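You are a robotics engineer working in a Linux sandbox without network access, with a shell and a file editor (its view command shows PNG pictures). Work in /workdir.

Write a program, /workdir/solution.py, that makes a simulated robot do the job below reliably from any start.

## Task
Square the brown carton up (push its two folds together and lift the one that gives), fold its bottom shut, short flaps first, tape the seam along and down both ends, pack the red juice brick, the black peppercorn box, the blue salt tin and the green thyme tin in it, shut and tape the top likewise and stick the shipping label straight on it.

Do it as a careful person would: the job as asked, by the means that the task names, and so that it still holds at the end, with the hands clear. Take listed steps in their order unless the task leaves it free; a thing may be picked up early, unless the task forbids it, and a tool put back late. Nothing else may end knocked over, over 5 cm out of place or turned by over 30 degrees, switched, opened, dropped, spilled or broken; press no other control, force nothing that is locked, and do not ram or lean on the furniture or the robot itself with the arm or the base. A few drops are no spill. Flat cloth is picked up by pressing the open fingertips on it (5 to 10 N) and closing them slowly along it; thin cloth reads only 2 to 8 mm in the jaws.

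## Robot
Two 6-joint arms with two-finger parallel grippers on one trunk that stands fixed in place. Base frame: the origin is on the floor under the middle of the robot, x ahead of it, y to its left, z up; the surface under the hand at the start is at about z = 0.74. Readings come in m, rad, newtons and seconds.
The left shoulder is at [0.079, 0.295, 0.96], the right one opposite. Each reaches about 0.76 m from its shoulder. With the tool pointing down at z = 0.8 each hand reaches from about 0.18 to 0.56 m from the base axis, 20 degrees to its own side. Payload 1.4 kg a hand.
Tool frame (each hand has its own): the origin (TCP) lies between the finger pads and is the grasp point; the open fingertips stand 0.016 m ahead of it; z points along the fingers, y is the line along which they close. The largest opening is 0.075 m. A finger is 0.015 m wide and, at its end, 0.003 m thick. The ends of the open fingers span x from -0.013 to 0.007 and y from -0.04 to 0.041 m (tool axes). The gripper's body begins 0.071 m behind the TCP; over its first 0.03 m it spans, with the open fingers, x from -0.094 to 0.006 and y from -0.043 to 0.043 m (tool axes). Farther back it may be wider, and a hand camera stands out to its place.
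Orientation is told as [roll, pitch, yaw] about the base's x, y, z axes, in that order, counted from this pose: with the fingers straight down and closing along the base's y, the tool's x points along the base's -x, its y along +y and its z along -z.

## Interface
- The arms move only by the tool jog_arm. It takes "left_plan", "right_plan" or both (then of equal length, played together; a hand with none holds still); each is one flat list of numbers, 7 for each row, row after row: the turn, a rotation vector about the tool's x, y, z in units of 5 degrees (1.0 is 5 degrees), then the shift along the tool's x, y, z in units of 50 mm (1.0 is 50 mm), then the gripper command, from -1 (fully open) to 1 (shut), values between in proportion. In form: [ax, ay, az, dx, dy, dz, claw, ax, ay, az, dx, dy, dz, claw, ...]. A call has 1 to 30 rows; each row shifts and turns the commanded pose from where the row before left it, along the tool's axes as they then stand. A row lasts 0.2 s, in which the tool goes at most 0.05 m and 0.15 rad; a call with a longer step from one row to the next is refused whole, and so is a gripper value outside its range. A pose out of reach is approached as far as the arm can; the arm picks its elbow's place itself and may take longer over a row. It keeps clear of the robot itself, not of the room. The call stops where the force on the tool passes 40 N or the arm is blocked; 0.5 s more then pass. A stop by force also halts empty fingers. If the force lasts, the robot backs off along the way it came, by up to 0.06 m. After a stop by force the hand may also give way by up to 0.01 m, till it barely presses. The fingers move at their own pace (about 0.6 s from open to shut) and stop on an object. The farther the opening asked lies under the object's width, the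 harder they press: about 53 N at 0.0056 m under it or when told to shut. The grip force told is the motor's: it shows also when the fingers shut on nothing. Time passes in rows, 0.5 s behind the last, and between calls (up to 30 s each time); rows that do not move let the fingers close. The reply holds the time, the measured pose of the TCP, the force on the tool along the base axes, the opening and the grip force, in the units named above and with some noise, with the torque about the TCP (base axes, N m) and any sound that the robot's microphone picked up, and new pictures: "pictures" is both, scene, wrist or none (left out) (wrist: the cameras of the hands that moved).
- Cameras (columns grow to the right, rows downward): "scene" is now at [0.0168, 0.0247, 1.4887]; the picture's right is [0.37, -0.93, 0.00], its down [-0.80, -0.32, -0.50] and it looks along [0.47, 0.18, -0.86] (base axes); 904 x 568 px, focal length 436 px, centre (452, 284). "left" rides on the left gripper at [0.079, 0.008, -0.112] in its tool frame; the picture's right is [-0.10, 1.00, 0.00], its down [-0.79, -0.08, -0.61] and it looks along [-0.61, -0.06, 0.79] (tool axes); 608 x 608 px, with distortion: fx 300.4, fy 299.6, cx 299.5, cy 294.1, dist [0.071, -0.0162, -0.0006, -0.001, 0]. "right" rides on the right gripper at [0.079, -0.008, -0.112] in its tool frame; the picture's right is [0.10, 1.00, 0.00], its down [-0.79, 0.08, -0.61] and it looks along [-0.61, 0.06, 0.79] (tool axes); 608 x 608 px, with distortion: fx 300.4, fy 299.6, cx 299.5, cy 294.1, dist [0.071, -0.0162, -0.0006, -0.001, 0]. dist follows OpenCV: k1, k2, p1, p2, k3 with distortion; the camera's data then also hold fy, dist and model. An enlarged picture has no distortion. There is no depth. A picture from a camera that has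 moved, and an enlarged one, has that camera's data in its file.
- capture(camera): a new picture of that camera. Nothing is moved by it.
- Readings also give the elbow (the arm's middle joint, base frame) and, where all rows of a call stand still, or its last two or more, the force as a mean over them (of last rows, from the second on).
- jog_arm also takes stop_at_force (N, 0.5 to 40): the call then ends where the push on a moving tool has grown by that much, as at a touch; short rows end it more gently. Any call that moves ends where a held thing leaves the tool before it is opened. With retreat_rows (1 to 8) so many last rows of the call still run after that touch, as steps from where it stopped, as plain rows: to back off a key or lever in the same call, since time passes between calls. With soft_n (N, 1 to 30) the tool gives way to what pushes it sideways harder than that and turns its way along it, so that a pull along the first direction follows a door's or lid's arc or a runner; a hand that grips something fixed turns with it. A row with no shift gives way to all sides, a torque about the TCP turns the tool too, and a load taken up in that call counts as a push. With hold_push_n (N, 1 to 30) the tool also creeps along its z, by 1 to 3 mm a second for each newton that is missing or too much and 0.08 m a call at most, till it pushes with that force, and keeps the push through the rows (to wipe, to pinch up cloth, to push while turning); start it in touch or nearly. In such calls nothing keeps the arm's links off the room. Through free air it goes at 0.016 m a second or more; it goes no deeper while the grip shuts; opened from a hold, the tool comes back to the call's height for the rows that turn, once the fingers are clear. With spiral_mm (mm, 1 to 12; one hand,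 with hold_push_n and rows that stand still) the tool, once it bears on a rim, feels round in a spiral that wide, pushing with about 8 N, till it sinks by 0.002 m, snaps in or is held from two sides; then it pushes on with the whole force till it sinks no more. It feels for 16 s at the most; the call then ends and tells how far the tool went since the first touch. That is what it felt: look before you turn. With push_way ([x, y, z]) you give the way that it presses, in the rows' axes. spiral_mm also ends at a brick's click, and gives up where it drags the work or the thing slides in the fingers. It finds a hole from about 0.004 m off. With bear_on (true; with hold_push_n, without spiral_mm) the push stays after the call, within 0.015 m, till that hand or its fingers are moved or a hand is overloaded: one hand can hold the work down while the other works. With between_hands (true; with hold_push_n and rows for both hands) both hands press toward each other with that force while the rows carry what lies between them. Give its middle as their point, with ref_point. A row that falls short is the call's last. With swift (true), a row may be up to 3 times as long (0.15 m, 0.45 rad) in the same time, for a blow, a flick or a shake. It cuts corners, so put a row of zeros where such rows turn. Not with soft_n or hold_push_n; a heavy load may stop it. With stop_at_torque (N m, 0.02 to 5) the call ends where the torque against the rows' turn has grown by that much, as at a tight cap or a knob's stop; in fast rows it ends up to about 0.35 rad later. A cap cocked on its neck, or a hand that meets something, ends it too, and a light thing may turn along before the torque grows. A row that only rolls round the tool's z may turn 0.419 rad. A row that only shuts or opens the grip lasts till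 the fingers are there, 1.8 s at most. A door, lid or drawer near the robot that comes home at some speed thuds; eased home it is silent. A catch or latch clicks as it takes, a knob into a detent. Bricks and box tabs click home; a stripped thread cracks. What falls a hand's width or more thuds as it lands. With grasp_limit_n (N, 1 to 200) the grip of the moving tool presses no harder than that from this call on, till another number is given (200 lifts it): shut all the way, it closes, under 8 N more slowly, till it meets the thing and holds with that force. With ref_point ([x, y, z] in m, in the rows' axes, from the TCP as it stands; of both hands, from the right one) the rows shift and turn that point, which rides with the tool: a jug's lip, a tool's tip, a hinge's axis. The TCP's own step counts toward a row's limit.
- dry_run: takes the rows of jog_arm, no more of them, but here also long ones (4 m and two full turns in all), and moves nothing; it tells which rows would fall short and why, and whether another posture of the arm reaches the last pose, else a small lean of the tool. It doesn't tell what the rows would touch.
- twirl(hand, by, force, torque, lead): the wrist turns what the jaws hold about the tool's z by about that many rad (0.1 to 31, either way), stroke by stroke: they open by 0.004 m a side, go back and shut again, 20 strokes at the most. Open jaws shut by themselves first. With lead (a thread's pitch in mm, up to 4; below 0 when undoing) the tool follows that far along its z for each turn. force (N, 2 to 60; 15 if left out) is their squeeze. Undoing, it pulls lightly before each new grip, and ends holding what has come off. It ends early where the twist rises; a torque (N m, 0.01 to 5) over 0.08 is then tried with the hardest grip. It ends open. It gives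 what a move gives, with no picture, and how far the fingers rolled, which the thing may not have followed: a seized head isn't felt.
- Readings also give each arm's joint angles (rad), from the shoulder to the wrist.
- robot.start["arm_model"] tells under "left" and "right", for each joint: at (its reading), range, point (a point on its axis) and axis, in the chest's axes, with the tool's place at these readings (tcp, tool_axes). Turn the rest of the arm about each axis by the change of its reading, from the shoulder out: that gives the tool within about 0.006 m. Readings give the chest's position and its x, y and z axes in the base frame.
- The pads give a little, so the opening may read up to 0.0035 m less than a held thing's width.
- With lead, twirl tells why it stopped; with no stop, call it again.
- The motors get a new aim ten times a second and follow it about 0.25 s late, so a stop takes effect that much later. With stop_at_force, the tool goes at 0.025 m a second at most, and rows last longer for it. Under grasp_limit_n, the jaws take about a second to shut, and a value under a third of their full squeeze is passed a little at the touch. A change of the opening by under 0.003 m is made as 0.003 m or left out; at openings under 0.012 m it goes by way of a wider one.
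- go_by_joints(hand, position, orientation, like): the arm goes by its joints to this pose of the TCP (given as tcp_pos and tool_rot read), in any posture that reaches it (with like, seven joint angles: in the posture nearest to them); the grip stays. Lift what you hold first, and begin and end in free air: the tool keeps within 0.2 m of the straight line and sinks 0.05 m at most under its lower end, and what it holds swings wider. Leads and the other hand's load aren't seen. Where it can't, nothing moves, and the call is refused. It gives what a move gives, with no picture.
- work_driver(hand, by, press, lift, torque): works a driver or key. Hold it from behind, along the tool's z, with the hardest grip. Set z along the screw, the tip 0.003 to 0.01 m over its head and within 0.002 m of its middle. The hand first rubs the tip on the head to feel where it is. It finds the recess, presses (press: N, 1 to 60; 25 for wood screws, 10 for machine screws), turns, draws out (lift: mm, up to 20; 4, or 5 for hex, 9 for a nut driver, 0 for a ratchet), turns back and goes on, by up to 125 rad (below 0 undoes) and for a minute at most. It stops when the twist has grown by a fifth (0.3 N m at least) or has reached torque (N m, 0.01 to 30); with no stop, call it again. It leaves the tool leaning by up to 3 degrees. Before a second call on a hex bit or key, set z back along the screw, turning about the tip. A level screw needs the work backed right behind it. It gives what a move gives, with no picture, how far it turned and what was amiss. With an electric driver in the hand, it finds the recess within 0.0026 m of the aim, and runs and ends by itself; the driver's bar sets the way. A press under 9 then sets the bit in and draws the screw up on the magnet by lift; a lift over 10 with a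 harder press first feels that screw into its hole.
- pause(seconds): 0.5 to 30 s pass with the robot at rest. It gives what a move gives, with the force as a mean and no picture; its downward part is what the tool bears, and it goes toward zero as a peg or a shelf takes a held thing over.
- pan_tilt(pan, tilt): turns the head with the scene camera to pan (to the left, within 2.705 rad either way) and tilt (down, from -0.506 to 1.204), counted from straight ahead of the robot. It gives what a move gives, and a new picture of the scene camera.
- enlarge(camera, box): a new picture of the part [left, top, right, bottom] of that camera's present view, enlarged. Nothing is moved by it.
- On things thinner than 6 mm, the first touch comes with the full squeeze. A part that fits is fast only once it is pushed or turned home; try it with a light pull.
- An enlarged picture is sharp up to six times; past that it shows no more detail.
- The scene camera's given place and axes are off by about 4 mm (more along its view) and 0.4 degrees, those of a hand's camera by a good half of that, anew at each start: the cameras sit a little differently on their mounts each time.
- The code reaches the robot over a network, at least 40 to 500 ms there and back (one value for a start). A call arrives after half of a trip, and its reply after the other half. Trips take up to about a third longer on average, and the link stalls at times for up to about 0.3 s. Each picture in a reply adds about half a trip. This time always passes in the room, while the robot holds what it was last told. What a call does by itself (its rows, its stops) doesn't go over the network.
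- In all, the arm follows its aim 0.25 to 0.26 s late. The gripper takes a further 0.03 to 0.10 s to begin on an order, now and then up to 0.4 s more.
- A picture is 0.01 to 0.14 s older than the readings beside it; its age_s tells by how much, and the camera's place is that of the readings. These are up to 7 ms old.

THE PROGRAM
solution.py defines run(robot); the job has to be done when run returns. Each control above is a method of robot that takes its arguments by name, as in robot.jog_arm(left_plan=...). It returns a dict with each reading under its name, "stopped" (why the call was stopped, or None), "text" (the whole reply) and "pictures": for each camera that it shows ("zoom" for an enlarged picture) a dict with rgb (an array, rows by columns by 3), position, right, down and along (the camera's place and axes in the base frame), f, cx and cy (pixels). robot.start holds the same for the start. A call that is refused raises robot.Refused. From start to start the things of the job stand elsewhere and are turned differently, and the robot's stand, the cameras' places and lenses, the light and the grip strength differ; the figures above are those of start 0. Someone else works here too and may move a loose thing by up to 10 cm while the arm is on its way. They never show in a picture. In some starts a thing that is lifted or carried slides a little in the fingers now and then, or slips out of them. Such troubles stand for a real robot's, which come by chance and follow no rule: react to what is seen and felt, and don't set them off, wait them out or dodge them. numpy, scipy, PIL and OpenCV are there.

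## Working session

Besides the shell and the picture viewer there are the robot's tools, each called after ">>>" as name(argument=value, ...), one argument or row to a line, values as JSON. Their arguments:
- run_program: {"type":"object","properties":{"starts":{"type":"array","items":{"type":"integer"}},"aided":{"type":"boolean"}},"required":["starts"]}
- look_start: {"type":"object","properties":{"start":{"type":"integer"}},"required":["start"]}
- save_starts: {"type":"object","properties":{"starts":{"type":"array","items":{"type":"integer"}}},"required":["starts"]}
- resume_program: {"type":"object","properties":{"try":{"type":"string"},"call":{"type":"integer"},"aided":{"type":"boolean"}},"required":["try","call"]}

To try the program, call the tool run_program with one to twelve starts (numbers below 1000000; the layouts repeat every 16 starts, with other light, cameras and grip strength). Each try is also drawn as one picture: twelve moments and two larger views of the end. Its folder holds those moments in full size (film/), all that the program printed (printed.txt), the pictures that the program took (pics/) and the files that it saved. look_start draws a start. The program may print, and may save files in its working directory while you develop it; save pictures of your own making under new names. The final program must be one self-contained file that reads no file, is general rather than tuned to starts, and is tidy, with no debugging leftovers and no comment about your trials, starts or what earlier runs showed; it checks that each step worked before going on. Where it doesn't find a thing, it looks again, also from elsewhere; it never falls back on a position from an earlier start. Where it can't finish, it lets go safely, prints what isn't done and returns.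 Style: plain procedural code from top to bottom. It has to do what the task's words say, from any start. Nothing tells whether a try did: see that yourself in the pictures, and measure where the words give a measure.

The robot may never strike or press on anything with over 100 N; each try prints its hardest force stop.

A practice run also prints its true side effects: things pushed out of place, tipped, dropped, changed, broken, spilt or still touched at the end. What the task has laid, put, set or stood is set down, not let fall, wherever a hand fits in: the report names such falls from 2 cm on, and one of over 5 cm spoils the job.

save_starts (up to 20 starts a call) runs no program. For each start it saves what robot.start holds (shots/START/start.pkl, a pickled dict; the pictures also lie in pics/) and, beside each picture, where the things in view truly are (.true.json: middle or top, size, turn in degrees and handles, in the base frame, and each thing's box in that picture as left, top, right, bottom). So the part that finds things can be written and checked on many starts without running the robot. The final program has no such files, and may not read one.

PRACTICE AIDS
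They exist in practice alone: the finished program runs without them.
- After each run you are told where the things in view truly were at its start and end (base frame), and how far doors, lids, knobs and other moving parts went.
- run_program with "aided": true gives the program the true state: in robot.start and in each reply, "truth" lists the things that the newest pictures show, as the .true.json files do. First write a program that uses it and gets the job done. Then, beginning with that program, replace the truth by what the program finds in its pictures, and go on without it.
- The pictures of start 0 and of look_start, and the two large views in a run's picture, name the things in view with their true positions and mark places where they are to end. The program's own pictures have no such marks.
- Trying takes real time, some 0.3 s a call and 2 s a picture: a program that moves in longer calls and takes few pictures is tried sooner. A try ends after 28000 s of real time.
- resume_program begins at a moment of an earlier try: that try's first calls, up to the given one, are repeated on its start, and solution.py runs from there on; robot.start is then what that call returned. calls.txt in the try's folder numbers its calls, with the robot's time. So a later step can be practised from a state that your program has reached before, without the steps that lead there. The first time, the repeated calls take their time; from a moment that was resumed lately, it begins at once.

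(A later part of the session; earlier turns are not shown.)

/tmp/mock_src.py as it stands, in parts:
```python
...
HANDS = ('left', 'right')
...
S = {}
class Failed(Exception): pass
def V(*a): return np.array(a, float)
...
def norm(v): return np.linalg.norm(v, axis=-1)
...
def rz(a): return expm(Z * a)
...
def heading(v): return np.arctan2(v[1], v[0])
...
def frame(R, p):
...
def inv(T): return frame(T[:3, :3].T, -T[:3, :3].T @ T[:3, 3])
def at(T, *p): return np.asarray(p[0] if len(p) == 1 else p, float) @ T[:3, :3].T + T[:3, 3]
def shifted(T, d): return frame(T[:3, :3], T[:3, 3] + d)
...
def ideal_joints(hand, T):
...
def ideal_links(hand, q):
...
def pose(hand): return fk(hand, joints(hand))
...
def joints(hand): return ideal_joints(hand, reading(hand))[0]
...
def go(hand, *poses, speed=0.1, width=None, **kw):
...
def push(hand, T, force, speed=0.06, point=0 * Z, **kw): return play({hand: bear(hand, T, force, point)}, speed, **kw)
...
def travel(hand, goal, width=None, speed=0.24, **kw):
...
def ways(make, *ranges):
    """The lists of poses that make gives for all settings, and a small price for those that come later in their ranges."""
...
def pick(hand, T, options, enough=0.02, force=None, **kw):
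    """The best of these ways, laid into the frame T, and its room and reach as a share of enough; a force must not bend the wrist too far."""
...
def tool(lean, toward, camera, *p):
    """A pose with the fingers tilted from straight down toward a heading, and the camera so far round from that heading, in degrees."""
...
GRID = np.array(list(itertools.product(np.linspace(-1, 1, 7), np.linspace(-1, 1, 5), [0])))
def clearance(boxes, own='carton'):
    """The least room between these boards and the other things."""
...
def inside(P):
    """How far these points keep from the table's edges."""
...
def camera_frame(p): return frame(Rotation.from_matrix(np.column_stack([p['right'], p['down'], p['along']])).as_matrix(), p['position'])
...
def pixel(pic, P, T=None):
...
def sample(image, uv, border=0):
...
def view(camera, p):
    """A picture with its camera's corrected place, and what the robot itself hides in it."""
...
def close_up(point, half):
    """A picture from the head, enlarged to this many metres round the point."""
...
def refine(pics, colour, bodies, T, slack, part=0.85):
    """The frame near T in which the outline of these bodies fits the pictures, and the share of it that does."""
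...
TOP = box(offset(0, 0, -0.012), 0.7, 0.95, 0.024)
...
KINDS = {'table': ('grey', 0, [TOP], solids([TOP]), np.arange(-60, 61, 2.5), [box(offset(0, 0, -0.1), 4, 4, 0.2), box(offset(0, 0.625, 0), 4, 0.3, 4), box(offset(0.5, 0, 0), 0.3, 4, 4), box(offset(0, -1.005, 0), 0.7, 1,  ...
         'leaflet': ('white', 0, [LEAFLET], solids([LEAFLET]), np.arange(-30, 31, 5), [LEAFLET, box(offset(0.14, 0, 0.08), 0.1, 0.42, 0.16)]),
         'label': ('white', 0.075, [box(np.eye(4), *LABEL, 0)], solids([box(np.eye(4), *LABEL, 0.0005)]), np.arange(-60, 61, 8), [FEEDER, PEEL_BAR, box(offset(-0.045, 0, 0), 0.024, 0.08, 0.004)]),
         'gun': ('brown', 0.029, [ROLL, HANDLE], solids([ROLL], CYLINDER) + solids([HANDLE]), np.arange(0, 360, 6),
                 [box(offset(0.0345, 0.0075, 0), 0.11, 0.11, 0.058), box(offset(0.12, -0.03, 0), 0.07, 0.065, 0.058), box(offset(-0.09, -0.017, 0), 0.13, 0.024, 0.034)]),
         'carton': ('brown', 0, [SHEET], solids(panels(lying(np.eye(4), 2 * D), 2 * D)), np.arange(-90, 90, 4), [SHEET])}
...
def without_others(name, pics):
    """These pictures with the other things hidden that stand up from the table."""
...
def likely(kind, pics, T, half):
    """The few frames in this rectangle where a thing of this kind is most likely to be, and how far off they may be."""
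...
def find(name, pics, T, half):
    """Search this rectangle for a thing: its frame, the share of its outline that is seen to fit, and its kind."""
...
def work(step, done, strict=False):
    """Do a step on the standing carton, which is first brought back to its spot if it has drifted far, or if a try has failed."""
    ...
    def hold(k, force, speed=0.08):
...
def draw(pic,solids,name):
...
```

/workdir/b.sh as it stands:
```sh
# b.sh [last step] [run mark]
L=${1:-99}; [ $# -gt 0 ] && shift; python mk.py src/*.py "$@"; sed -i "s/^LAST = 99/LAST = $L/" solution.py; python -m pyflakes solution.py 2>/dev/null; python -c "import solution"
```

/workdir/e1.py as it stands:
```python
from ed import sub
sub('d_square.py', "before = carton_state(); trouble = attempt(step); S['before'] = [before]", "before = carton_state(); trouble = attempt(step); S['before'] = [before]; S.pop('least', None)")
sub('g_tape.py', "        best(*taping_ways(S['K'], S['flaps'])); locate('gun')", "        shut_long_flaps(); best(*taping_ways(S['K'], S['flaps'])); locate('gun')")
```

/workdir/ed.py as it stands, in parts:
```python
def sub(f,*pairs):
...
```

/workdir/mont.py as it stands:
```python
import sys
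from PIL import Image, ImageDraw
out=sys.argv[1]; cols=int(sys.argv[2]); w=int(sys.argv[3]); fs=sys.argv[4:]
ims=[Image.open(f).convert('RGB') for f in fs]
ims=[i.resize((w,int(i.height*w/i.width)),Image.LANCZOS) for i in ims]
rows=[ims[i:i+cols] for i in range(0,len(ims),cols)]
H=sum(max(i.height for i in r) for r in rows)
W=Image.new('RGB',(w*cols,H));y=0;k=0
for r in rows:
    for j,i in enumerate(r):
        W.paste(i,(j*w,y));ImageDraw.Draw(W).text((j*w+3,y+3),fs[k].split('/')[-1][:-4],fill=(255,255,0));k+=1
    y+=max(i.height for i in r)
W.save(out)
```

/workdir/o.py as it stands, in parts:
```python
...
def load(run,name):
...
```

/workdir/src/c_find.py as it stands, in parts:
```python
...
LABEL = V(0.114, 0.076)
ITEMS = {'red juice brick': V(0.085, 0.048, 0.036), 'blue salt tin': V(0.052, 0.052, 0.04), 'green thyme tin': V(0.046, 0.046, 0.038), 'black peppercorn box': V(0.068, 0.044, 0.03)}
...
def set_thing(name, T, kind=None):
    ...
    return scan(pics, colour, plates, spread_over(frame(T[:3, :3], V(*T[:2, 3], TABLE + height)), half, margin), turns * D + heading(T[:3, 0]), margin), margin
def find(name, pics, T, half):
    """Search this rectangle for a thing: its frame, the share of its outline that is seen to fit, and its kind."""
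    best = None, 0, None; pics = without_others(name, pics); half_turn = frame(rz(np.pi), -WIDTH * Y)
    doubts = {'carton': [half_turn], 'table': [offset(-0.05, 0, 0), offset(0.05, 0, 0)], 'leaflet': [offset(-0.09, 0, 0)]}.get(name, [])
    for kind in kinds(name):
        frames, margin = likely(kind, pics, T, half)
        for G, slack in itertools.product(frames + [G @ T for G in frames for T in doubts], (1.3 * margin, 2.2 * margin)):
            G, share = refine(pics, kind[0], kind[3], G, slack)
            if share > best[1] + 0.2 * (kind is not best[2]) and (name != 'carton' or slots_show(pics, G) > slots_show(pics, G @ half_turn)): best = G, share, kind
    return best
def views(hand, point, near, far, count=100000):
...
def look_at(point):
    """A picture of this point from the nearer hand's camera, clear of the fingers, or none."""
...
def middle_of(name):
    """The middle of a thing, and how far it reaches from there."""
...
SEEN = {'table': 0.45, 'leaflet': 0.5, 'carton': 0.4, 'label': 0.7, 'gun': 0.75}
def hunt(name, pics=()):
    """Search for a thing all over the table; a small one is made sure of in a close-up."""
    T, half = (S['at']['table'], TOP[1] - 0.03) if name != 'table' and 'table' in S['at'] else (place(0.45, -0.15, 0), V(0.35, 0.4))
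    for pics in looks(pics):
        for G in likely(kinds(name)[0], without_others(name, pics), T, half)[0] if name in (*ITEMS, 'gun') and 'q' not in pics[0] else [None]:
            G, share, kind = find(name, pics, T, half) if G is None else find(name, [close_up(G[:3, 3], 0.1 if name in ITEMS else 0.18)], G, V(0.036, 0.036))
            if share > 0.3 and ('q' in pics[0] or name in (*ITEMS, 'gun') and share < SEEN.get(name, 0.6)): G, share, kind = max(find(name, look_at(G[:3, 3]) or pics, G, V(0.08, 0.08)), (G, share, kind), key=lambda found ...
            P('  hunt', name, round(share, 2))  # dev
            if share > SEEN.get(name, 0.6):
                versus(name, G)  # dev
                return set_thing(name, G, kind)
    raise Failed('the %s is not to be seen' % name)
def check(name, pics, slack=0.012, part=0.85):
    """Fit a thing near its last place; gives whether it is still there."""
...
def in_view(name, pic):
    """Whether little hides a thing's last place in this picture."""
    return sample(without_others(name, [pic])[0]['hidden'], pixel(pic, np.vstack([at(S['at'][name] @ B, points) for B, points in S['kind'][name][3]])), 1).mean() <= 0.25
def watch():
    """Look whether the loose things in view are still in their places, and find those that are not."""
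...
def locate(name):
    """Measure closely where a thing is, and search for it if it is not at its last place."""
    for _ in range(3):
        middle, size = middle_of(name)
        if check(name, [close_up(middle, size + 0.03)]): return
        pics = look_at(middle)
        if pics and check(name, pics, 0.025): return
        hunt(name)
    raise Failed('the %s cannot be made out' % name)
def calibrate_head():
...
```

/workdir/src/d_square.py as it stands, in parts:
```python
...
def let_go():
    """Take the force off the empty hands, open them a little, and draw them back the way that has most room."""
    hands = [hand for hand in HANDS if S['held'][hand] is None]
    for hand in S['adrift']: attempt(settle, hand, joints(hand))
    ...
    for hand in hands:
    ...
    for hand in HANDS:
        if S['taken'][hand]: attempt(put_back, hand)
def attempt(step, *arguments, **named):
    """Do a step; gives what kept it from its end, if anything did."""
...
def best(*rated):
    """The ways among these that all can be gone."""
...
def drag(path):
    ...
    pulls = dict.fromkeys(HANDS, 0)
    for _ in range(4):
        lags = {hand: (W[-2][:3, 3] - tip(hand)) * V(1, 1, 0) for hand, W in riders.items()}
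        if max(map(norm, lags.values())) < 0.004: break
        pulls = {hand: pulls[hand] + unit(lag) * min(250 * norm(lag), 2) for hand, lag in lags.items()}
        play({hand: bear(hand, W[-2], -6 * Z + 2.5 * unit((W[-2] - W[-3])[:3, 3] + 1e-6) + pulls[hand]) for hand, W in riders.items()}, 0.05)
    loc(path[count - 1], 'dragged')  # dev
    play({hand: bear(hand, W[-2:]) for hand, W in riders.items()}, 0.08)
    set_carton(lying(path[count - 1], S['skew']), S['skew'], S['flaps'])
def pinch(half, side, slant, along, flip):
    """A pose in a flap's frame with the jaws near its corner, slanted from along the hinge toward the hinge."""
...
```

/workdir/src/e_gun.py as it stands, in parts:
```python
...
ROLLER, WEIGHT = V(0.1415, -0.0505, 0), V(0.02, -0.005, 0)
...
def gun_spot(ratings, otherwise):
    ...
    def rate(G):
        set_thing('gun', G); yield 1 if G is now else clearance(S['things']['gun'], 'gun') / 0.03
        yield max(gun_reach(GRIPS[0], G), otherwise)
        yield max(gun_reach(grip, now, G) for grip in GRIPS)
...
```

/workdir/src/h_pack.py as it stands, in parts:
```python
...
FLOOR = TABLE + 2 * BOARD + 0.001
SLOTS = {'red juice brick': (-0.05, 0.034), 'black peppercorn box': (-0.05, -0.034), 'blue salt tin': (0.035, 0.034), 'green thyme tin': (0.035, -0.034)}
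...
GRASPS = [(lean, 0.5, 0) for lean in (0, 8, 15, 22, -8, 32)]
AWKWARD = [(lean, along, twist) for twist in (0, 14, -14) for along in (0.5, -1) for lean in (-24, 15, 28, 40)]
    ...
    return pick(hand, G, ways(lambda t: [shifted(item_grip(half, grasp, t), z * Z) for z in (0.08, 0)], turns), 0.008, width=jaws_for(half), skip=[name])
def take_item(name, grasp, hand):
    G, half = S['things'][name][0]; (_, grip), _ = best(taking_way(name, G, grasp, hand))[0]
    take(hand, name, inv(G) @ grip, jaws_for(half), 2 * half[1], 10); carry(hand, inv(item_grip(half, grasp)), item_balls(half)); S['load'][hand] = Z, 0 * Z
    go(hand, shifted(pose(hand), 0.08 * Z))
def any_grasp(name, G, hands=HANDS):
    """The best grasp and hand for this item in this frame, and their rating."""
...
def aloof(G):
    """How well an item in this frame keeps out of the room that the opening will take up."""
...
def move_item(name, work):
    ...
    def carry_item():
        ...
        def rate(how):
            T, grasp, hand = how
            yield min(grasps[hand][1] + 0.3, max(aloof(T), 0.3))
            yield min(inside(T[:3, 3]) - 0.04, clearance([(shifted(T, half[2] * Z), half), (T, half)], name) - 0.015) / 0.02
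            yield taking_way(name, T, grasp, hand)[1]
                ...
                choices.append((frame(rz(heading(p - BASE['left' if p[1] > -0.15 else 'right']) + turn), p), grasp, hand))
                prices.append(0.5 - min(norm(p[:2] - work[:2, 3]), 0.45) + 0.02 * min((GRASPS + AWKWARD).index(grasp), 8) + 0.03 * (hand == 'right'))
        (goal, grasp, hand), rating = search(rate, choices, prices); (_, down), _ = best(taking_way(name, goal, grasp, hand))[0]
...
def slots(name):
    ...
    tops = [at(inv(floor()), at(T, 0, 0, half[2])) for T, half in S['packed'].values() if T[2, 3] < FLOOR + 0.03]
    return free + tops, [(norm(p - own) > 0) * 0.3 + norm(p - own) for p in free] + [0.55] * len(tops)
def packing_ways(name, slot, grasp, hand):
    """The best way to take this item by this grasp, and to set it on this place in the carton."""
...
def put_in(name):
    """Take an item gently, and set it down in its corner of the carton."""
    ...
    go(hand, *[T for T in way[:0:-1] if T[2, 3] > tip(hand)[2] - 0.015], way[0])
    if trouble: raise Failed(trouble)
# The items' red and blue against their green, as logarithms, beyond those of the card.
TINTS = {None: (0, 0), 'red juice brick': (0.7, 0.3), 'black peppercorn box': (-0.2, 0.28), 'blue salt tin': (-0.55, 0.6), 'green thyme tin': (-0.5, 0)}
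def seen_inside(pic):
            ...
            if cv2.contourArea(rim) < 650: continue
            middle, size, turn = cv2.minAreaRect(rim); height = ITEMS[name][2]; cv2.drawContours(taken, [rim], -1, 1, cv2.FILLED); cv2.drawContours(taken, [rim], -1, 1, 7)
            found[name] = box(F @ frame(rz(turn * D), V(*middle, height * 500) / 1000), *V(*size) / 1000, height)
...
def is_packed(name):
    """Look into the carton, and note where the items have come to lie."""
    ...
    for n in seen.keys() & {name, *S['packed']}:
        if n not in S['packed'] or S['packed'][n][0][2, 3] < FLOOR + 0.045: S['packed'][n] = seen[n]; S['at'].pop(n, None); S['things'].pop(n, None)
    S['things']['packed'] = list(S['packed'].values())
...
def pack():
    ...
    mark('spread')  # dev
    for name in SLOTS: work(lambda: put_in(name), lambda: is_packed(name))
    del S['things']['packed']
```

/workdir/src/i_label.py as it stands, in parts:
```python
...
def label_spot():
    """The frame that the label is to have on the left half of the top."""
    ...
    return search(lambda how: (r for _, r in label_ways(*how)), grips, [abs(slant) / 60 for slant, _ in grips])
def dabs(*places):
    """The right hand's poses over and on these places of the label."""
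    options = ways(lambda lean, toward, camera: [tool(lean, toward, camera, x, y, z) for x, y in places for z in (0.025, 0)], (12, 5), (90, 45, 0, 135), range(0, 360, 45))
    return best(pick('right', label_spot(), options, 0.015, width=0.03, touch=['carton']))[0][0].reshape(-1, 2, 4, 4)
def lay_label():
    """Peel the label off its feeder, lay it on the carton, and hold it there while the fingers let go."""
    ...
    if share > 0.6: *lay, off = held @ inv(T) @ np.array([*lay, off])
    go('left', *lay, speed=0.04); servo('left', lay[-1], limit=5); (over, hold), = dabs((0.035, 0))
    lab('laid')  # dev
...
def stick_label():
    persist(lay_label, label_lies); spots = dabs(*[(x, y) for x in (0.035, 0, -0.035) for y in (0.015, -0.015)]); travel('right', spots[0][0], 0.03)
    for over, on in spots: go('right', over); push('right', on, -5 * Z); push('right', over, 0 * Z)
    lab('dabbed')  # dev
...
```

```bash
cd /workdir && cat >> o.py <<'E'
def reading(h): return ideal_links(h,S['aim'][h])[0]
def handpic(f):
    h='right' if 'right' in f else 'left';p=json.load(open(f[:-4]+'.json'));p={k:(np.array(v) if isinstance(v,list) else v) for k,v in p.items()};p['rgb']=cv2.imread(f)[:,:,::-1].copy()
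    S['aim'][h]=ideal_joints(h,camera_frame(p)@inv(S['mount'][h]))[0];S['width'][h]=0.075
    return view(h,p)
E
cat > x61.py <<'E'
from o import *
for run,files in (('119_start185',(108,112,128)),('119_start168',())):
    load(run,'s1'); S['at'].pop('gun'); S['things'].pop('gun')
    fs=sorted(glob.glob('runs/%s/pics/*_right.png'%run)); fs=[f for f in fs if 100<int(f.split('/')[-1][:3])<131]
    for f in fs:
        p=handpic(f); T,half=S['at']['table'],TOP[1]-0.03
        fr,m=likely(KINDS['gun'],without_others('gun',[p]),T,half)
        G,share,_=find('gun',[p],T,half)
        true=frame(rz(-34*D),V(0.018,-0.484,0.769)); fl=frame(rz(145*D),V(-0.144,-0.414,0.769))
        print(f[-22:],[(np.round(g[:2,3],2).tolist(),round(heading(g[:3,0])/D)) for g in fr],'->',G is not None and np.round(G[:2,3],3),round(share,2),'true',round(refine([p],'brown',KINDS['gun'][3],true,0.012)[1],2),'flip',round(refine([p],'brown',KINDS['gun'][3],fl,0.012)[1],2))
        draw(p,[[(true@B,q) for B,q in KINDS['gun'][3]],[(fl@B,q) for B,q in KINDS['gun'][3]]],'v/g_%s_%s'%(run[-3:],f[-13:]))
E
python x61.py; python mont.py m.png 3 420 v/g_185_1{08,12,28}_right.png v/g_168_*
```

```text
185/pics/108_right.png [([-0.15, -0.42], 153), ([0.02, -0.48], -33), ([-0.11, -0.43], 141)] -> [-0.144 -0.414] 0.91 true 0.82 flip 0.91
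185/pics/112_right.png [([0.02, -0.48], -33), ([-0.14, -0.4], 135), ([-0.02, -0.45], -33)] -> [ 0.022 -0.486] 0.69 true 0.69 flip 0.46
185/pics/128_right.png [([0.02, -0.48], -39), ([-0.0, -0.44], 141), ([-0.14, -0.4], 147)] -> [ 0.021 -0.483] 0.69 true 0.69 flip 0.45
168/pics/104_right.png [([0.25, -0.2], -81), ([0.22, -0.04], -123), ([0.33, 0.07], -45)] -> False 0 true 0 flip 0
168/pics/108_right.png [([0.03, -0.48], -33), ([-0.13, -0.4], 135), ([-0.01, -0.46], -33)] -> [-0.143 -0.413] 0.89 true 0.87 flip 0.9
168/pics/112_right.png [([0.01, -0.48], -33), ([0.04, -0.36], 39), ([-0.01, -0.33], 69)] -> [ 0.02  -0.484] 0.43 true 0.43 flip 0.23
168/pics/127_right.png [([0.01, -0.48], -33), ([0.05, -0.55], -51), ([0.07, -0.5], 135)] -> [ 0.081 -0.518] 0.8 true 0.76 flip 0.39
```

View /workdir/m.png

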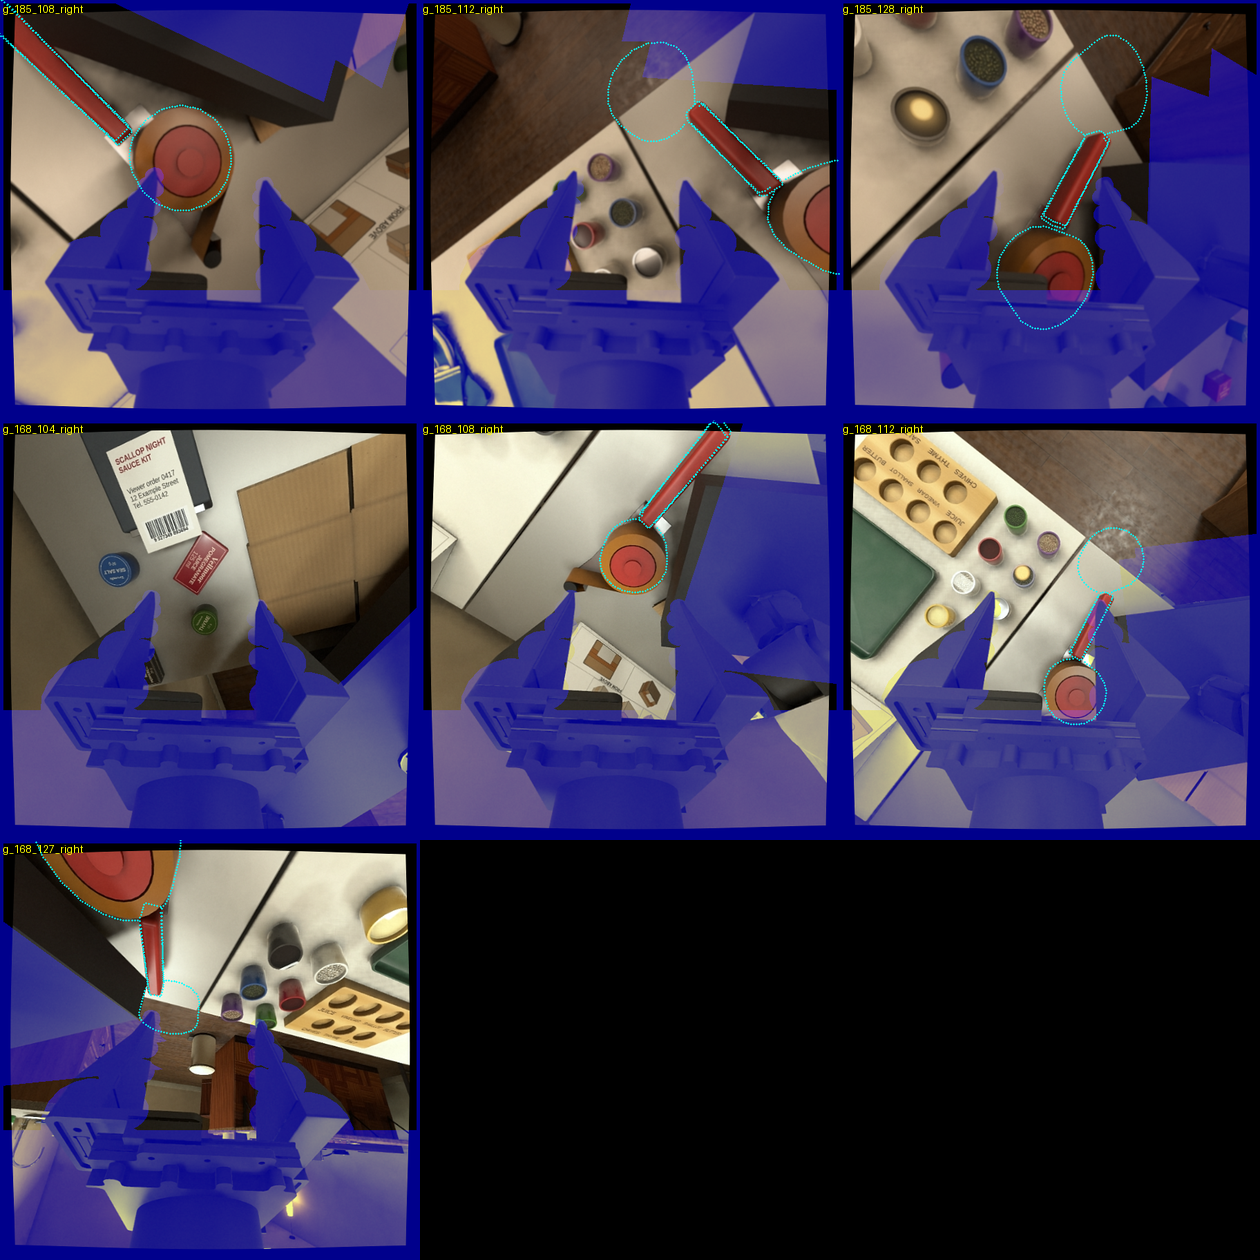

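```bash
cd /workdir && grep -v chose runs/119_start162/log.txt | awk '/^BEGIN making/{f=1} f' | grep -v '^   T \|^#' | tail -n 42 | cut -c1-150; echo; sed -n 1900,2140p runs/119_start153/log.txt | grep 'slot\|inside\|item\|TROUB\|      l' | cut -c1-260 | head -24
```

```text
  at green 0.99 [ 0.021 -0.55   0.759] -10 err [0 2 0] 0
  search 1 price 0.13
STEP carry_item 156 276
  at black 0.98 [ 0.576 -0.089  0.755] -52 err [0 0 0] 2.1
  search 1 price 0.13
  search 1 price 0.06
  search 1 price 0.07
  search 0.35 price 0.24
  item black peppercorn box right [ 0.576 -0.089] [ 0.095 -0.618] (-24, 0.5, 14) 0.35
  at black 0.99 [ 0.576 -0.088  0.755] -54 err [0 1 0] 0.3
  at black 0.00 [ 0.095 -0.618  0.755] -49 err [0 3 0] -14.3
  at black 0.18 [ 0.087 -0.623  0.755] -60 err [-8 -2  0] -25.1
  hunt black peppercorn box 0
  hunt black peppercorn box 0
  hunt black peppercorn box 0
  hunt black peppercorn box 0
  hunt black peppercorn box 0
  hunt black peppercorn box 0
  hunt black peppercorn box 0.81
  at black  [ 0.34  -0.423  0.755] 108 err [245 198   0] -37.5
  at black 0.00 [ 0.34  -0.423  0.755] 108 err [245 198   0] -37.5
  at black 0.00 [ 0.34  -0.423  0.755] 108 err [245 198   0] -37.5
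  hunt black peppercorn box 0
  hunt black peppercorn box 0
  hunt black peppercorn box 0.24
  hunt black peppercorn box 0
  hunt black peppercorn box 0
  hunt black peppercorn box 0
  hunt black peppercorn box 1.0
  at black  [ 0.096 -0.616  0.755] -35 err [1 5 0] -0.1
  at black 0.00 [ 0.096 -0.616  0.755] -35 err [1 5 0] -0.1
  at black 0.58 [ 0.089 -0.626  0.755] -44 err [-6 -5  0] -8.8
  hunt black peppercorn box 0
  hunt black peppercorn box 0
  hunt black peppercorn box 0
  hunt black peppercorn box 0
  hunt black peppercorn box 0
  hunt black peppercorn box 0
  hunt black peppercorn box 0.88
  at black  [ 0.013 -0.411  0.755] 55 err [-82 210   0] 89.6
TROUBLE the black peppercorn box cannot be made out
FAILED making room the black peppercorn box cannot be made out

  slot red juice brick [-0.05   0.034  0.   ] 0.96 right (22, 0.5, 0) 0.98
       l [0.229 0.352 1.21 ] [-0.5  1.2 -0. ] r [ 0.387 -0.01   0.813] [ 0.8  0.7 -2.9]
   item {'name': 'red juice brick', 'centre': [0.391, -0.007, 0.792], 'size': [0.085, 0.048, 0.036], 'yaw': -114.0, 'tilt': 90, 'foot_top_z': [0.747, 0.836]} [ 0.391 -0.007  0.788]
  inside ('red', array([-0.036,  0.037]), array([0.055, 0.051]))
  slot black peppercorn box [-0.05  -0.034  0.   ] 0.88 right (15, 0.5, 0) 0.13
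STEP carry_item 894 1516
  item black peppercorn box right [ 0.184 -0.567] [ 0.363 -0.39 ] (28, 0.5, 14) 1
       l [0.229 0.352 1.211] [-0.   1.  -0.3] r [ 0.371 -0.074  0.831] [ -2.4   0.5 -27. ]
TROUBLE the black peppercorn box does not get to the bottom
TROUBLE the black peppercorn box does not get to the bottom
  inside ('red', array([-0.036,  0.038]), array([0.054, 0.048]))
  slot black peppercorn box [-0.05  -0.034  0.   ] 1 right (0, 0.5, 0) 1
       l [0.228 0.352 1.213] [ 0.6  0.1 -0.3] r [ 0.365 -0.069  0.798] [ -0.7   0.7 -15.2]
TROUBLE the black peppercorn box does not get to the bottom
TROUBLE the black peppercorn box does not get to the bottom
  inside ('red', array([-0.044,  0.036]), array([0.066, 0.066]))
  slot black peppercorn box [-0.05  -0.034  0.   ] 0.28 right (0, 0.5, 0) 0.28
       l [0.229 0.351 1.214] [-0.2  1.2 -0.2] r [ 0.37  -0.068  0.79 ] [ -0.1   1.1 -12.9]
TROUBLE the black peppercorn box does not get to the bottom
TROUBLE the black peppercorn box does not get to the bottom
  inside ('red', array([-0.044,  0.036]), array([0.067, 0.066]))
  slot black peppercorn box [-0.05  -0.034  0.   ] 0.23 right (0, 0.5, 0) 0.24
       l [0.229 0.352 1.213] [ 0.3  1.9 -0.6] r [ 0.372 -0.068  0.79 ] [ -0.4   1.1 -12.9]
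TROUBLE the black peppercorn box does not get to the bottom
```

```bash
cd /workdir && ls runs/119_start162/fit_*black* | tail -12; grep -v chose runs/119_start153/log.txt | awk '/^BEGIN making/{f=1} f' | grep -v '^   T \|^#' | grep -n -A22 'held thing left' | cut -c1-150 | head -50; F=$(ls runs/119_start162/fit_*black* | tail -8 | tr '\n' ' '); python mont.py m.png 4 380 $F
```

```text
runs/119_start162/fit_157_black.jpg
runs/119_start162/fit_159_black.jpg
runs/119_start162/fit_176_black.jpg
runs/119_start162/fit_179_black.jpg
runs/119_start162/fit_196_black.jpg
runs/119_start162/fit_199_black.jpg
runs/119_start162/fit_216_black.jpg
runs/119_start162/fit_219_black.jpg
79:!! stopped in row 5 (right hand): the held thing left the tool; the commanded pose is now the measured one (array([ 0.06,  0.92,  1.4 ,  0.43, -0.2
80-   ft [-0.2, -0.4, -0.5] [-6.5, -0.1, 0.2]
81:TROUBLE stopped in row 5 (right hand): the held thing left the tool; the commanded pose is now the measured one
82-sync right [ 0.  0. -1.] 373.0 t: 373.0
83-left_tcp_pos: [0.2163, 0.3473, 1.2356]
84-left_tool_rot: [-0.003, -1.145, 0.305]
85-left_ft_force: [-0.1, -0.1, -0.1]
86-left_moment: [0.02, 0.02, -0.
87-sync left [0. 0. 0.] 373.8 t: 373.8
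88-left_tcp_pos: [0.2163, 0.3473, 1.2356]
89-left_tool_rot: [-0.003, -1.145, 0.305]
90-left_ft_force: [0.4, -0.2, -0.7]
91-left_moment: [0.02, -0.02, 0.0
92-sync left [0.1 0.1 0. ] 377.5 t: 377.5
93-left_tcp_pos: [0.2159, 0.3484, 1.2334]
94-left_tool_rot: [-0.009, -1.14, 0.312]
95-left_ft_force: [-0.4, 1.0, 2.9]
96-left_moment: [-0.02, 0.04, -0.02
97-sync right [-0.1 -0.3 -0.6] 380.9 t: 380.9
98-left_tcp_pos: [0.2159, 0.3483, 1.2332]
99-left_tool_rot: [-0.009, -1.14, 0.31]
100-left_ft_force: [-0.3, 0.2, 2.9]
101-left_moment: [-0.03, 0.04, 0.05]
102-
103-  at red 0.90 [ 0.572 -0.295  0.758] -31 err [-1  2  0] 1.1
```

View /workdir/m.png

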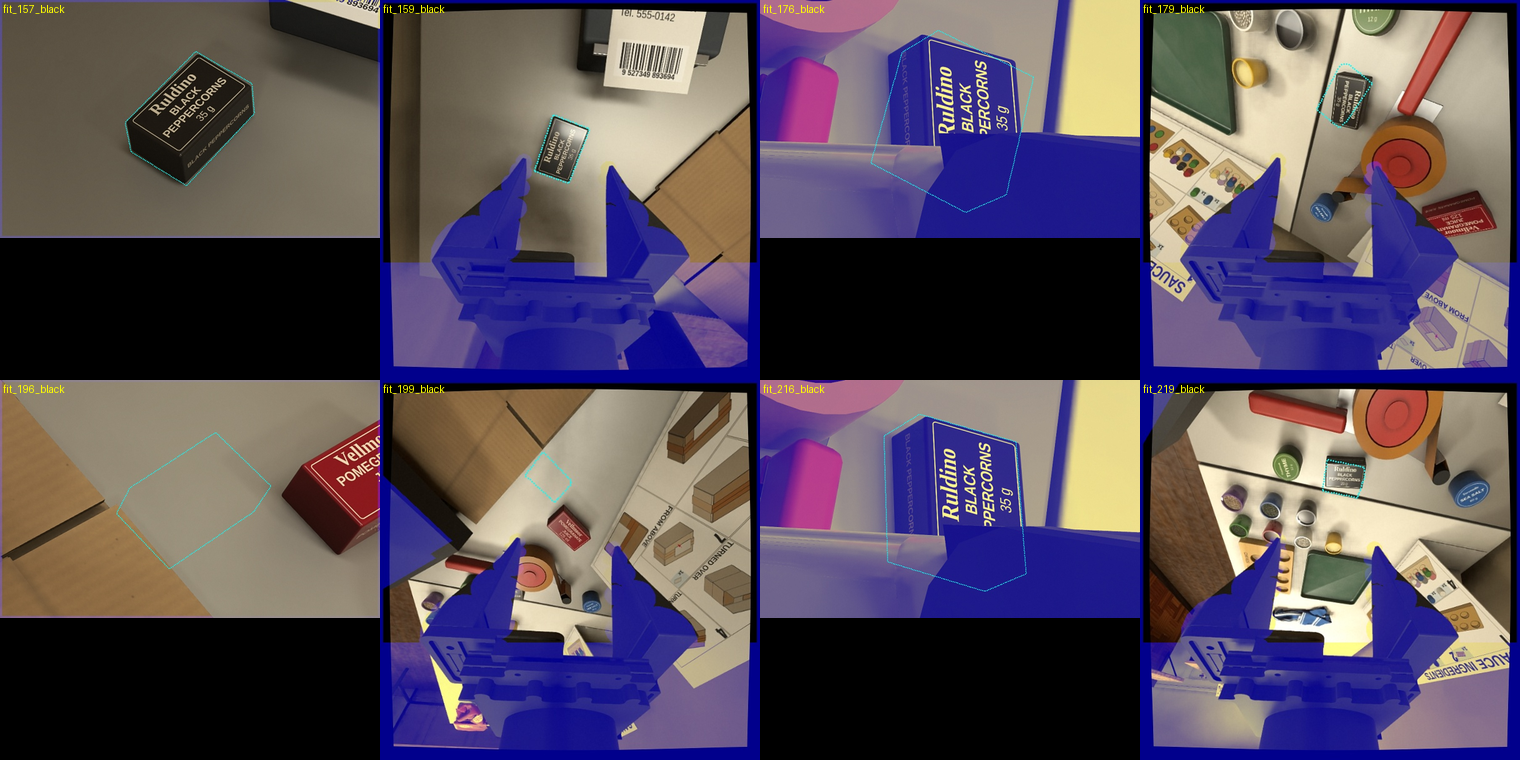

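```bash
cd /workdir && grep -v chose runs/119_start153/log.txt | grep -n 'at red\|item red\|hunt red\|left the tool' | cut -c1-130 | head -40; grep -h "^  item " runs/119_start1[5-8]*/log.txt | cut -c1-110 | sort | head -50
```

```text
61:  hunt red juice brick 0.98
62:  at red  [0.528 0.056 0.758] 75 err [-2  0  0] 0.8
191:  at red 0.92 [0.529 0.056 0.758] 75 err [-1  0  0] 0.8
196:  item red juice brick right [0.529 0.056] [ 0.592 -0.301] (28, -1, -14) 0.21
198:  at red 0.94 [0.53  0.064 0.758] 74 err [0 8 0] 0.4
214:  at red 0.56 [ 0.584 -0.3    0.758] -40 err [-1  3  0] 3.4
217:  at red 1.00 [ 0.589 -0.299  0.758] -43 err [4 4 0] 0.2
224:  at red 0.48 [ 0.585 -0.299  0.758] -37 err [0 4 0] 5.5
227:  at red 0.89 [ 0.591 -0.298  0.758] -42 err [6 5 0] 0.6
232:  item red juice brick right [ 0.591 -0.298] [ 0.592 -0.301] (28, -1, 14) 0.21
234:  at red 0.62 [ 0.59  -0.3    0.758] -43 err [5 3 0] 0.4
241:#213 t=372.1 r p=[ 0.5769 -0.2889  0.8307] F=[-1.4  0.4  2.6] o=0.0228 stopped in row 5 (right hand): the held thing left the 
242:!! stopped in row 5 (right hand): the held thing left the tool; the commanded pose is now the measured one (array([ 0.06,  0.9
244:TROUBLE stopped in row 5 (right hand): the held thing left the tool; the commanded pose is now the measured one
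270:  at red 0.90 [ 0.572 -0.295  0.758] -31 err [-1  2  0] 1.1
272:  at red 0.90 [ 0.572 -0.295  0.758] -31 err [-1  2  0] 1.1
277:  item red juice brick right [ 0.572 -0.295] [ 0.592 -0.301] (28, -1, -14) 0.21
279:  at red 0.94 [ 0.578 -0.294  0.758] -32 err [5 3 0] -0.5
295:  at red 0.49 [ 0.61  -0.307  0.758] -28 err [ 22  -5 -24] 31.8
298:  at red 0.48 [ 0.594 -0.299  0.758] -44 err [  6   3 -24] 15.8
301:  hunt red juice brick 0.5
302:  hunt red juice brick 0.75
303:  at red  [ 0.587 -0.301  0.782] -41 err [-1  1  0] 19.4
304:  at red 0.78 [ 0.586 -0.301  0.782] -40 err [-2  1  0] 20.0
1425:  at red 0.76 [ 0.586 -0.301  0.782] -40 err [-2  1  0] 20.0
1431:  at red 0.87 [ 0.594 -0.299  0.782] -40 err [6 3 0] 19.9
  item black peppercorn box left [0.416 0.153] [ 0.203 -0.232] (40, -1, 14) 0.4
  item black peppercorn box left [0.418 0.15 ] [0.271 0.017] (0, 0.5, 0) 0.3
  item black peppercorn box left [0.419 0.15 ] [0.414 0.157] (0, 0.5, 0) 0.32
  item black peppercorn box left [0.421 0.15 ] [0.274 0.017] (0, 0.5, 0) 0.3
  item black peppercorn box right [ 0.184 -0.567] [ 0.363 -0.39 ] (28, 0.5, 14) 1
  item black peppercorn box right [ 0.202 -0.23 ] [ 0.327 -0.356] (-24, 0.5, -14) 1
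  item black peppercorn box right [ 0.576 -0.089] [ 0.095 -0.618] (-24, 0.5, 14) 0.35
  item black peppercorn box right [0.274 0.018] [ 0.167 -0.761] (0, 0.5, 0) 0.23
  item black peppercorn box right [0.281 0.013] [ 0.169 -0.761] (0, 0.5, 0) 0.18
  item black peppercorn box right [0.284 0.014] [ 0.186 -0.567] (0, 0.5, 0) 0.52
  item black peppercorn box right [0.284 0.014] [ 0.222 -0.531] (0, 0.5, 0) 0.51
  item black peppercorn box right [0.285 0.013] [ 0.17  -0.586] (0, 0.5, 0) 0.83
  item blue salt tin right [ 0.504 -0.12 ] [ 0.272 -0.759] (0, 0.5, 0) 1
  item blue salt tin right [ 0.527 -0.016] [ 0.237 -0.796] (22, 0.5, 0) 1
  item blue salt tin right [ 0.528 -0.017] [ 0.203 -0.692] (22, 0.5, 0) 1
  item blue salt tin right [ 0.53  -0.017] [ 0.275 -0.761] (22, 0.5, 0) 1
  item blue salt tin right [0.406 0.169] [ 0.205 -0.69 ] (32, 0.5, 0) 1
  item blue salt tin right [0.406 0.169] [ 0.222 -0.744] (32, 0.5, 0) 1
  item blue salt tin right [0.408 0.167] [ 0.205 -0.692] (32, 0.5, 0) 1
  item blue salt tin right [0.468 0.049] [ 0.29  -0.778] (22, 0.5, 0) 1
  item green thyme tin right [ 0.364 -0.003] [ 0.219 -0.708] (0, 0.5, 0) 1
  item green thyme tin right [ 0.365 -0.003] [ 0.186 -0.568] (0, 0.5, 0) 0.53
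  item green thyme tin right [ 0.366 -0.004] [ 0.204 -0.691] (0, 0.5, 0) 0.87
  item green thyme tin right [ 0.429 -0.233] [ 0.204 -0.655] (0, 0.5, 0) 0.63
  item green thyme tin right [ 0.43  -0.233] [ 0.152 -0.532] (0, 0.5, 0) 1
  item green thyme tin right [ 0.43  -0.234] [ 0.259 -0.78 ] (0, 0.5, 0) 0.84
  item green thyme tin right [ 0.653 -0.038] [ 0.024 -0.547] (40, 0.5, 0) 0.5
  item red juice brick right [ 0.413 -0.085] [ 0.184 -0.531] (-8, 0.5, 0) 1
  item red juice brick right [ 0.415 -0.085] [ 0.203 -0.692] (-8, 0.5, 0) 0.9
  item red juice brick right [ 0.416 -0.086] [ 0.186 -0.531] (-8, 0.5, 0) 1
  item red juice brick right [ 0.421 -0.031] [ 0.325 -0.53 ] (0, 0.5, 0) 1
  item red juice brick right [ 0.457 -0.036] [ 0.239 -0.798] (15, -1, 14) 1
  item red juice brick right [ 0.572 -0.295] [ 0.592 -0.301] (28, -1, -14) 0.21
  item red juice brick right [ 0.591 -0.298] [ 0.592 -0.301] (28, -1, 14) 0.21
  item red juice brick right [0.529 0.055] [ 0.135 -0.727] (28, -1, -14) 0.21
  item red juice brick right [0.529 0.056] [ 0.592 -0.301] (28, -1, -14) 0.21
  item red juice brick right [0.529 0.057] [ 0.241 -0.796] (28, -1, -14) 0.72
```

```bash
cd /workdir && cat > e_.py <<'E'
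from ed import sub
sub('c_find.py',
"""def find(name, pics, T, half):""",
"""def shown(pic, bodies, T):
    \"\"\"The share of these bodies' corners that is in plain view in this frame.\"\"\"
    return 1 - sample(pic['hidden'], pixel(pic, np.vstack([at(T @ B, points) for B, points in bodies])), 1).mean()
def find(name, pics, T, half):""",
"""            G, share = refine(pics, kind[0], kind[3], G, slack)
""",
"""            G, share = refine(pics, kind[0], kind[3], G, slack)
            if name == 'gun': share *= min(1, 0.6 + max(shown(pic, kind[3], G) for pic in pics))
""",
"""            if share > 0.3 and ('q' in pics[0] or name in (*ITEMS, 'gun') and share < SEEN.get(name, 0.6)): G, share, kind = max(find(name, look_at(G[:3, 3]) or pics, G, V(0.08, 0.08)), (G, share, kind), key=lambda found: found[1])
""",
"""            if share > 0.3 and ('q' in pics[0] or name in (*ITEMS, 'gun') and share < SEEN.get(name, 0.6)):
                again = find(name, look_at(G[:3, 3]) or pics, G, V(0.08, 0.08))
                if not 0.3 < again[1] < share or norm((again[0] - G)[:3, 3]) > 0.02: G, share, kind = again
""",
"""    return sample(without_others(name, [pic])[0]['hidden'], pixel(pic, np.vstack([at(S['at'][name] @ B, points) for B, points in S['kind'][name][3]])), 1).mean() <= 0.25
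""",
"""    return shown(without_others(name, [pic])[0], S['kind'][name][3], S['at'][name]) >= 0.75
""",
"""    for _ in range(3):
        middle, size = middle_of(name)
        if check(name, [close_up(middle, size + 0.03)]): return
        pics = look_at(middle)
        if pics and check(name, pics, 0.025): return
        hunt(name)
""",
"""    for _ in range(4):
        middle, size = middle_of(name)
        if check(name, [close_up(middle, size + 0.03)]): return
        pics = look_at(middle)
        if pics and (check(name, pics) or check(name, pics, 0.025)): return
        G, share, kind = find(name, pics, S['at'][name], V(0.04, 0.04)) if pics else (None, 0, None)
        if share > SEEN.get(name, 0.6) + 0.1: return set_thing(name, G, kind)
        hunt(name)
""")
sub('d_square.py',
"""    \"\"\"Take the force off the empty hands, open them a little, and draw them back the way that has most room.\"\"\"""",
"""    \"\"\"Take the force off the hands; open the empty ones a little, and draw them back the way that has most room; put back what the others hold.\"\"\"""",
"""        if S['taken'][hand]: attempt(put_back, hand)""",
"""        if S['taken'][hand]: attempt(play, {hand: [joints(hand)]}, 0.1); attempt(put_back, hand)""")
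sub('e_gun.py',
"""        set_thing('gun', G); yield 1 if G is now else clearance(S['things']['gun'], 'gun') / 0.03
""",
"""        set_thing('gun', G); boxes = S['things']['gun']
        if G is not now: yield min(clearance(boxes, 'gun'), clearance([(shifted(T, 0.1 * Z), half) for T, half in boxes], 'gun') + 0.02, inside(at(G, ROLLER)) + 0.02) / 0.03
""")
sub('h_pack.py',
"""    go(hand, shifted(pose(hand), 0.08 * Z))
""",
"""    T = shifted(pose(hand), out_from_under(G, half)); go(hand, shifted(T, 0.008 * Z), shifted(T, 0.08 * Z))
""",
"""def take_item(name, grasp, hand):""",
"""def out_from_under(G, half):
    \"\"\"The step that takes an item out from under the label's free end.\"\"\"
    P = at(inv(S['at']['label']) @ G, GRID * half); under = (np.abs(P[:, 1]) < 0.056) & (P[:, 0] < 0)
    return -S['at']['label'][:3, 0] * (P[under, 0] + LABEL[0] / 2 + 0.012).max(initial=0)
def take_item(name, grasp, hand):""",
"""            yield min(grasps[hand][1] + 0.3, max(aloof(T), 0.3))
""",
"""            yield max(aloof(T), 0.3) if grasps[hand][1] > -0.3 else -9
""",
"""0.02 * min((GRASPS + AWKWARD).index(grasp), 8) + 0.03 * (hand == 'right'))""",
"""0.02 * min((GRASPS + AWKWARD).index(grasp), 8) + 0.03 * (hand == 'right') + np.clip(0.7 - grasps[hand][1], 0, 1))""",
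"""    return free + tops, [(norm(p - own) > 0) * 0.3 + norm(p - own) for p in free] + [0.55] * len(tops)
""",
"""    prices = V(*[(norm(p - own) > 0) * 0.3 + norm(p - own) for p in free], *[0.55] * len(tops))
    return free + tops, prices + [0.5 * sum(norm(p - tried) < 0.03 for tried in S['blocked']) for p in free + tops]
""",
"""    if trouble: raise Failed(trouble)
""",
"""    if trouble: S['blocked'].append(slot); raise Failed(trouble)
""",
"""cv2.minAreaRect(rim); height = ITEMS[name][2];""",
"""cv2.minAreaRect(rim); height = 2 * S['kind'][name][1];""",
"""S['packed'][n][0][2, 3] < FLOOR + 0.045:""",
"""S['packed'][n][0][2, 3] - S['packed'][n][1][2] < FLOOR + 0.02:""",
"""    for name in SLOTS: work(lambda: put_in(name), lambda: is_packed(name))""",
"""    for name in SLOTS: S['blocked'] = []; work(lambda: put_in(name), lambda: is_packed(name))""")
sub('i_label.py',
"""def dabs(*places):
    \"\"\"The right hand's poses over and on these places of the label.\"\"\"
    options = ways(lambda lean, toward, camera: [tool(lean, toward, camera, x, y, z) for x, y in places for z in (0.025, 0)], (12, 5), (90, 45, 0, 135), range(0, 360, 45))
    return best(pick('right', label_spot(), options, 0.015, width=0.03, touch=['carton']))[0][0].reshape(-1, 2, 4, 4)
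""",
"""def dabs(places, hands=HANDS):
    \"\"\"The poses over and on these places of the label, for the best of these hands; and that hand.\"\"\"
    options = ways(lambda lean, toward, camera: [tool(lean, toward, camera, x, y, z) for x, y in places for z in (0.025, 0)], (12, 5, 20), (90, 45, 0, 135, -45, -90), range(0, 360, 45))
    way, _, hand = best(max([(*pick(hand, label_spot(), options, 0.015, width=0.03, touch=['carton']), hand) for hand in hands[::-1]], key=lambda rated: rated[1]))[0]
    return way.reshape(-1, 2, 4, 4), hand
""",
"""(over, hold), = dabs((0.035, 0))""", """(over, hold), = dabs([(0.035, 0)], ['right'])[0]""",
"""spots = dabs(*[(x, y) for x in (0.035, 0, -0.035) for y in (0.015, -0.015)]); travel('right', spots[0][0], 0.03)
    for over, on in spots: go('right', over); push('right', on, -5 * Z); push('right', over, 0 * Z)""",
"""spots, hand = dabs([(x, y) for x in (0.035, 0, -0.035) for y in (0.015, -0.015)]); travel(hand, spots[0][0], 0.03)
    for over, on in spots: go(hand, over); push(hand, on, -5 * Z); push(hand, over, 0 * Z)""")
E
python e_.py && sh b.sh && python x61.py && tail -12 runs/119_start169/log.txt | cut -c1-250
```

```text
185/pics/108_right.png [([-0.15, -0.42], 153), ([0.02, -0.48], -33), ([-0.11, -0.43], 141)] -> [ 0.022 -0.485] 0.78 true 0.82 flip 0.91
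185/pics/112_right.png [([0.02, -0.48], -33), ([-0.14, -0.4], 135), ([-0.02, -0.45], -33)] -> [ 0.022 -0.486] 0.69 true 0.69 flip 0.46
185/pics/128_right.png [([0.02, -0.48], -39), ([-0.0, -0.44], 141), ([-0.14, -0.4], 147)] -> [ 0.021 -0.483] 0.69 true 0.69 flip 0.45
168/pics/104_right.png [([0.25, -0.2], -81), ([0.22, -0.04], -123), ([0.33, 0.07], -45)] -> False 0 true 0 flip 0
168/pics/108_right.png [([0.03, -0.48], -33), ([-0.13, -0.4], 135), ([-0.01, -0.46], -33)] -> [ 0.023 -0.485] 0.87 true 0.87 flip 0.9
168/pics/112_right.png [([0.01, -0.48], -33), ([0.04, -0.36], 39), ([-0.01, -0.33], 69)] -> [ 0.02  -0.484] 0.43 true 0.43 flip 0.23
168/pics/127_right.png [([0.01, -0.48], -33), ([0.05, -0.55], -51), ([0.07, -0.5], 135)] -> [ 0.081 -0.518] 0.8 true 0.76 flip 0.39
#1304 t=2095.7 r p=[0.4958 0.0596 0.8814] F=[-0.7 -0.7  0.3] o=0.0297
   label free (array([ 0.009, -0.005, -0.001]), 1, 0, [0.85, 0.85]) tip [-0.348  0.088  0.361] [-1.1  0.7  0.3] 0.0143
#1305 t=2100.5 r p=[ 0.3147 -0.3768  1.1433] F=[-1.3  0.1  1.2] o=0.0297
  shares [0.73 0.73]
  == measured 0.73 front wall err [-1.  2. -0.] K [0.447 0.055 0.795] long axis 144.8 skew 90.1 [[90, 90, 90, 90], [90, 90, 90, 90]]
   T  ([0.492, 0.116, 0.795], -35.0, 90) 
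  label lies 1.0 [ 0.008 -0.005  0.   ] 1.4
  chose right [12, 90, 270] -1.0079 {'reach': ((-0.08), 0, [0.7, 1.2, 0.2, 1.5, 0.1, -1.7])}
TROUBLE the hands cannot reach that
#1309 t=2102.3 l p=[0.2326 0.3558 1.2123] F=[-0.1  0.   0. ] o=0.0264
#1310 t=2103.1 r p=[ 0.3145 -0.3784  1.1425] F=[-0.4 -0.1  0.3] o=0.0418
FAILED sticking the label on the hands cannot reach that
```

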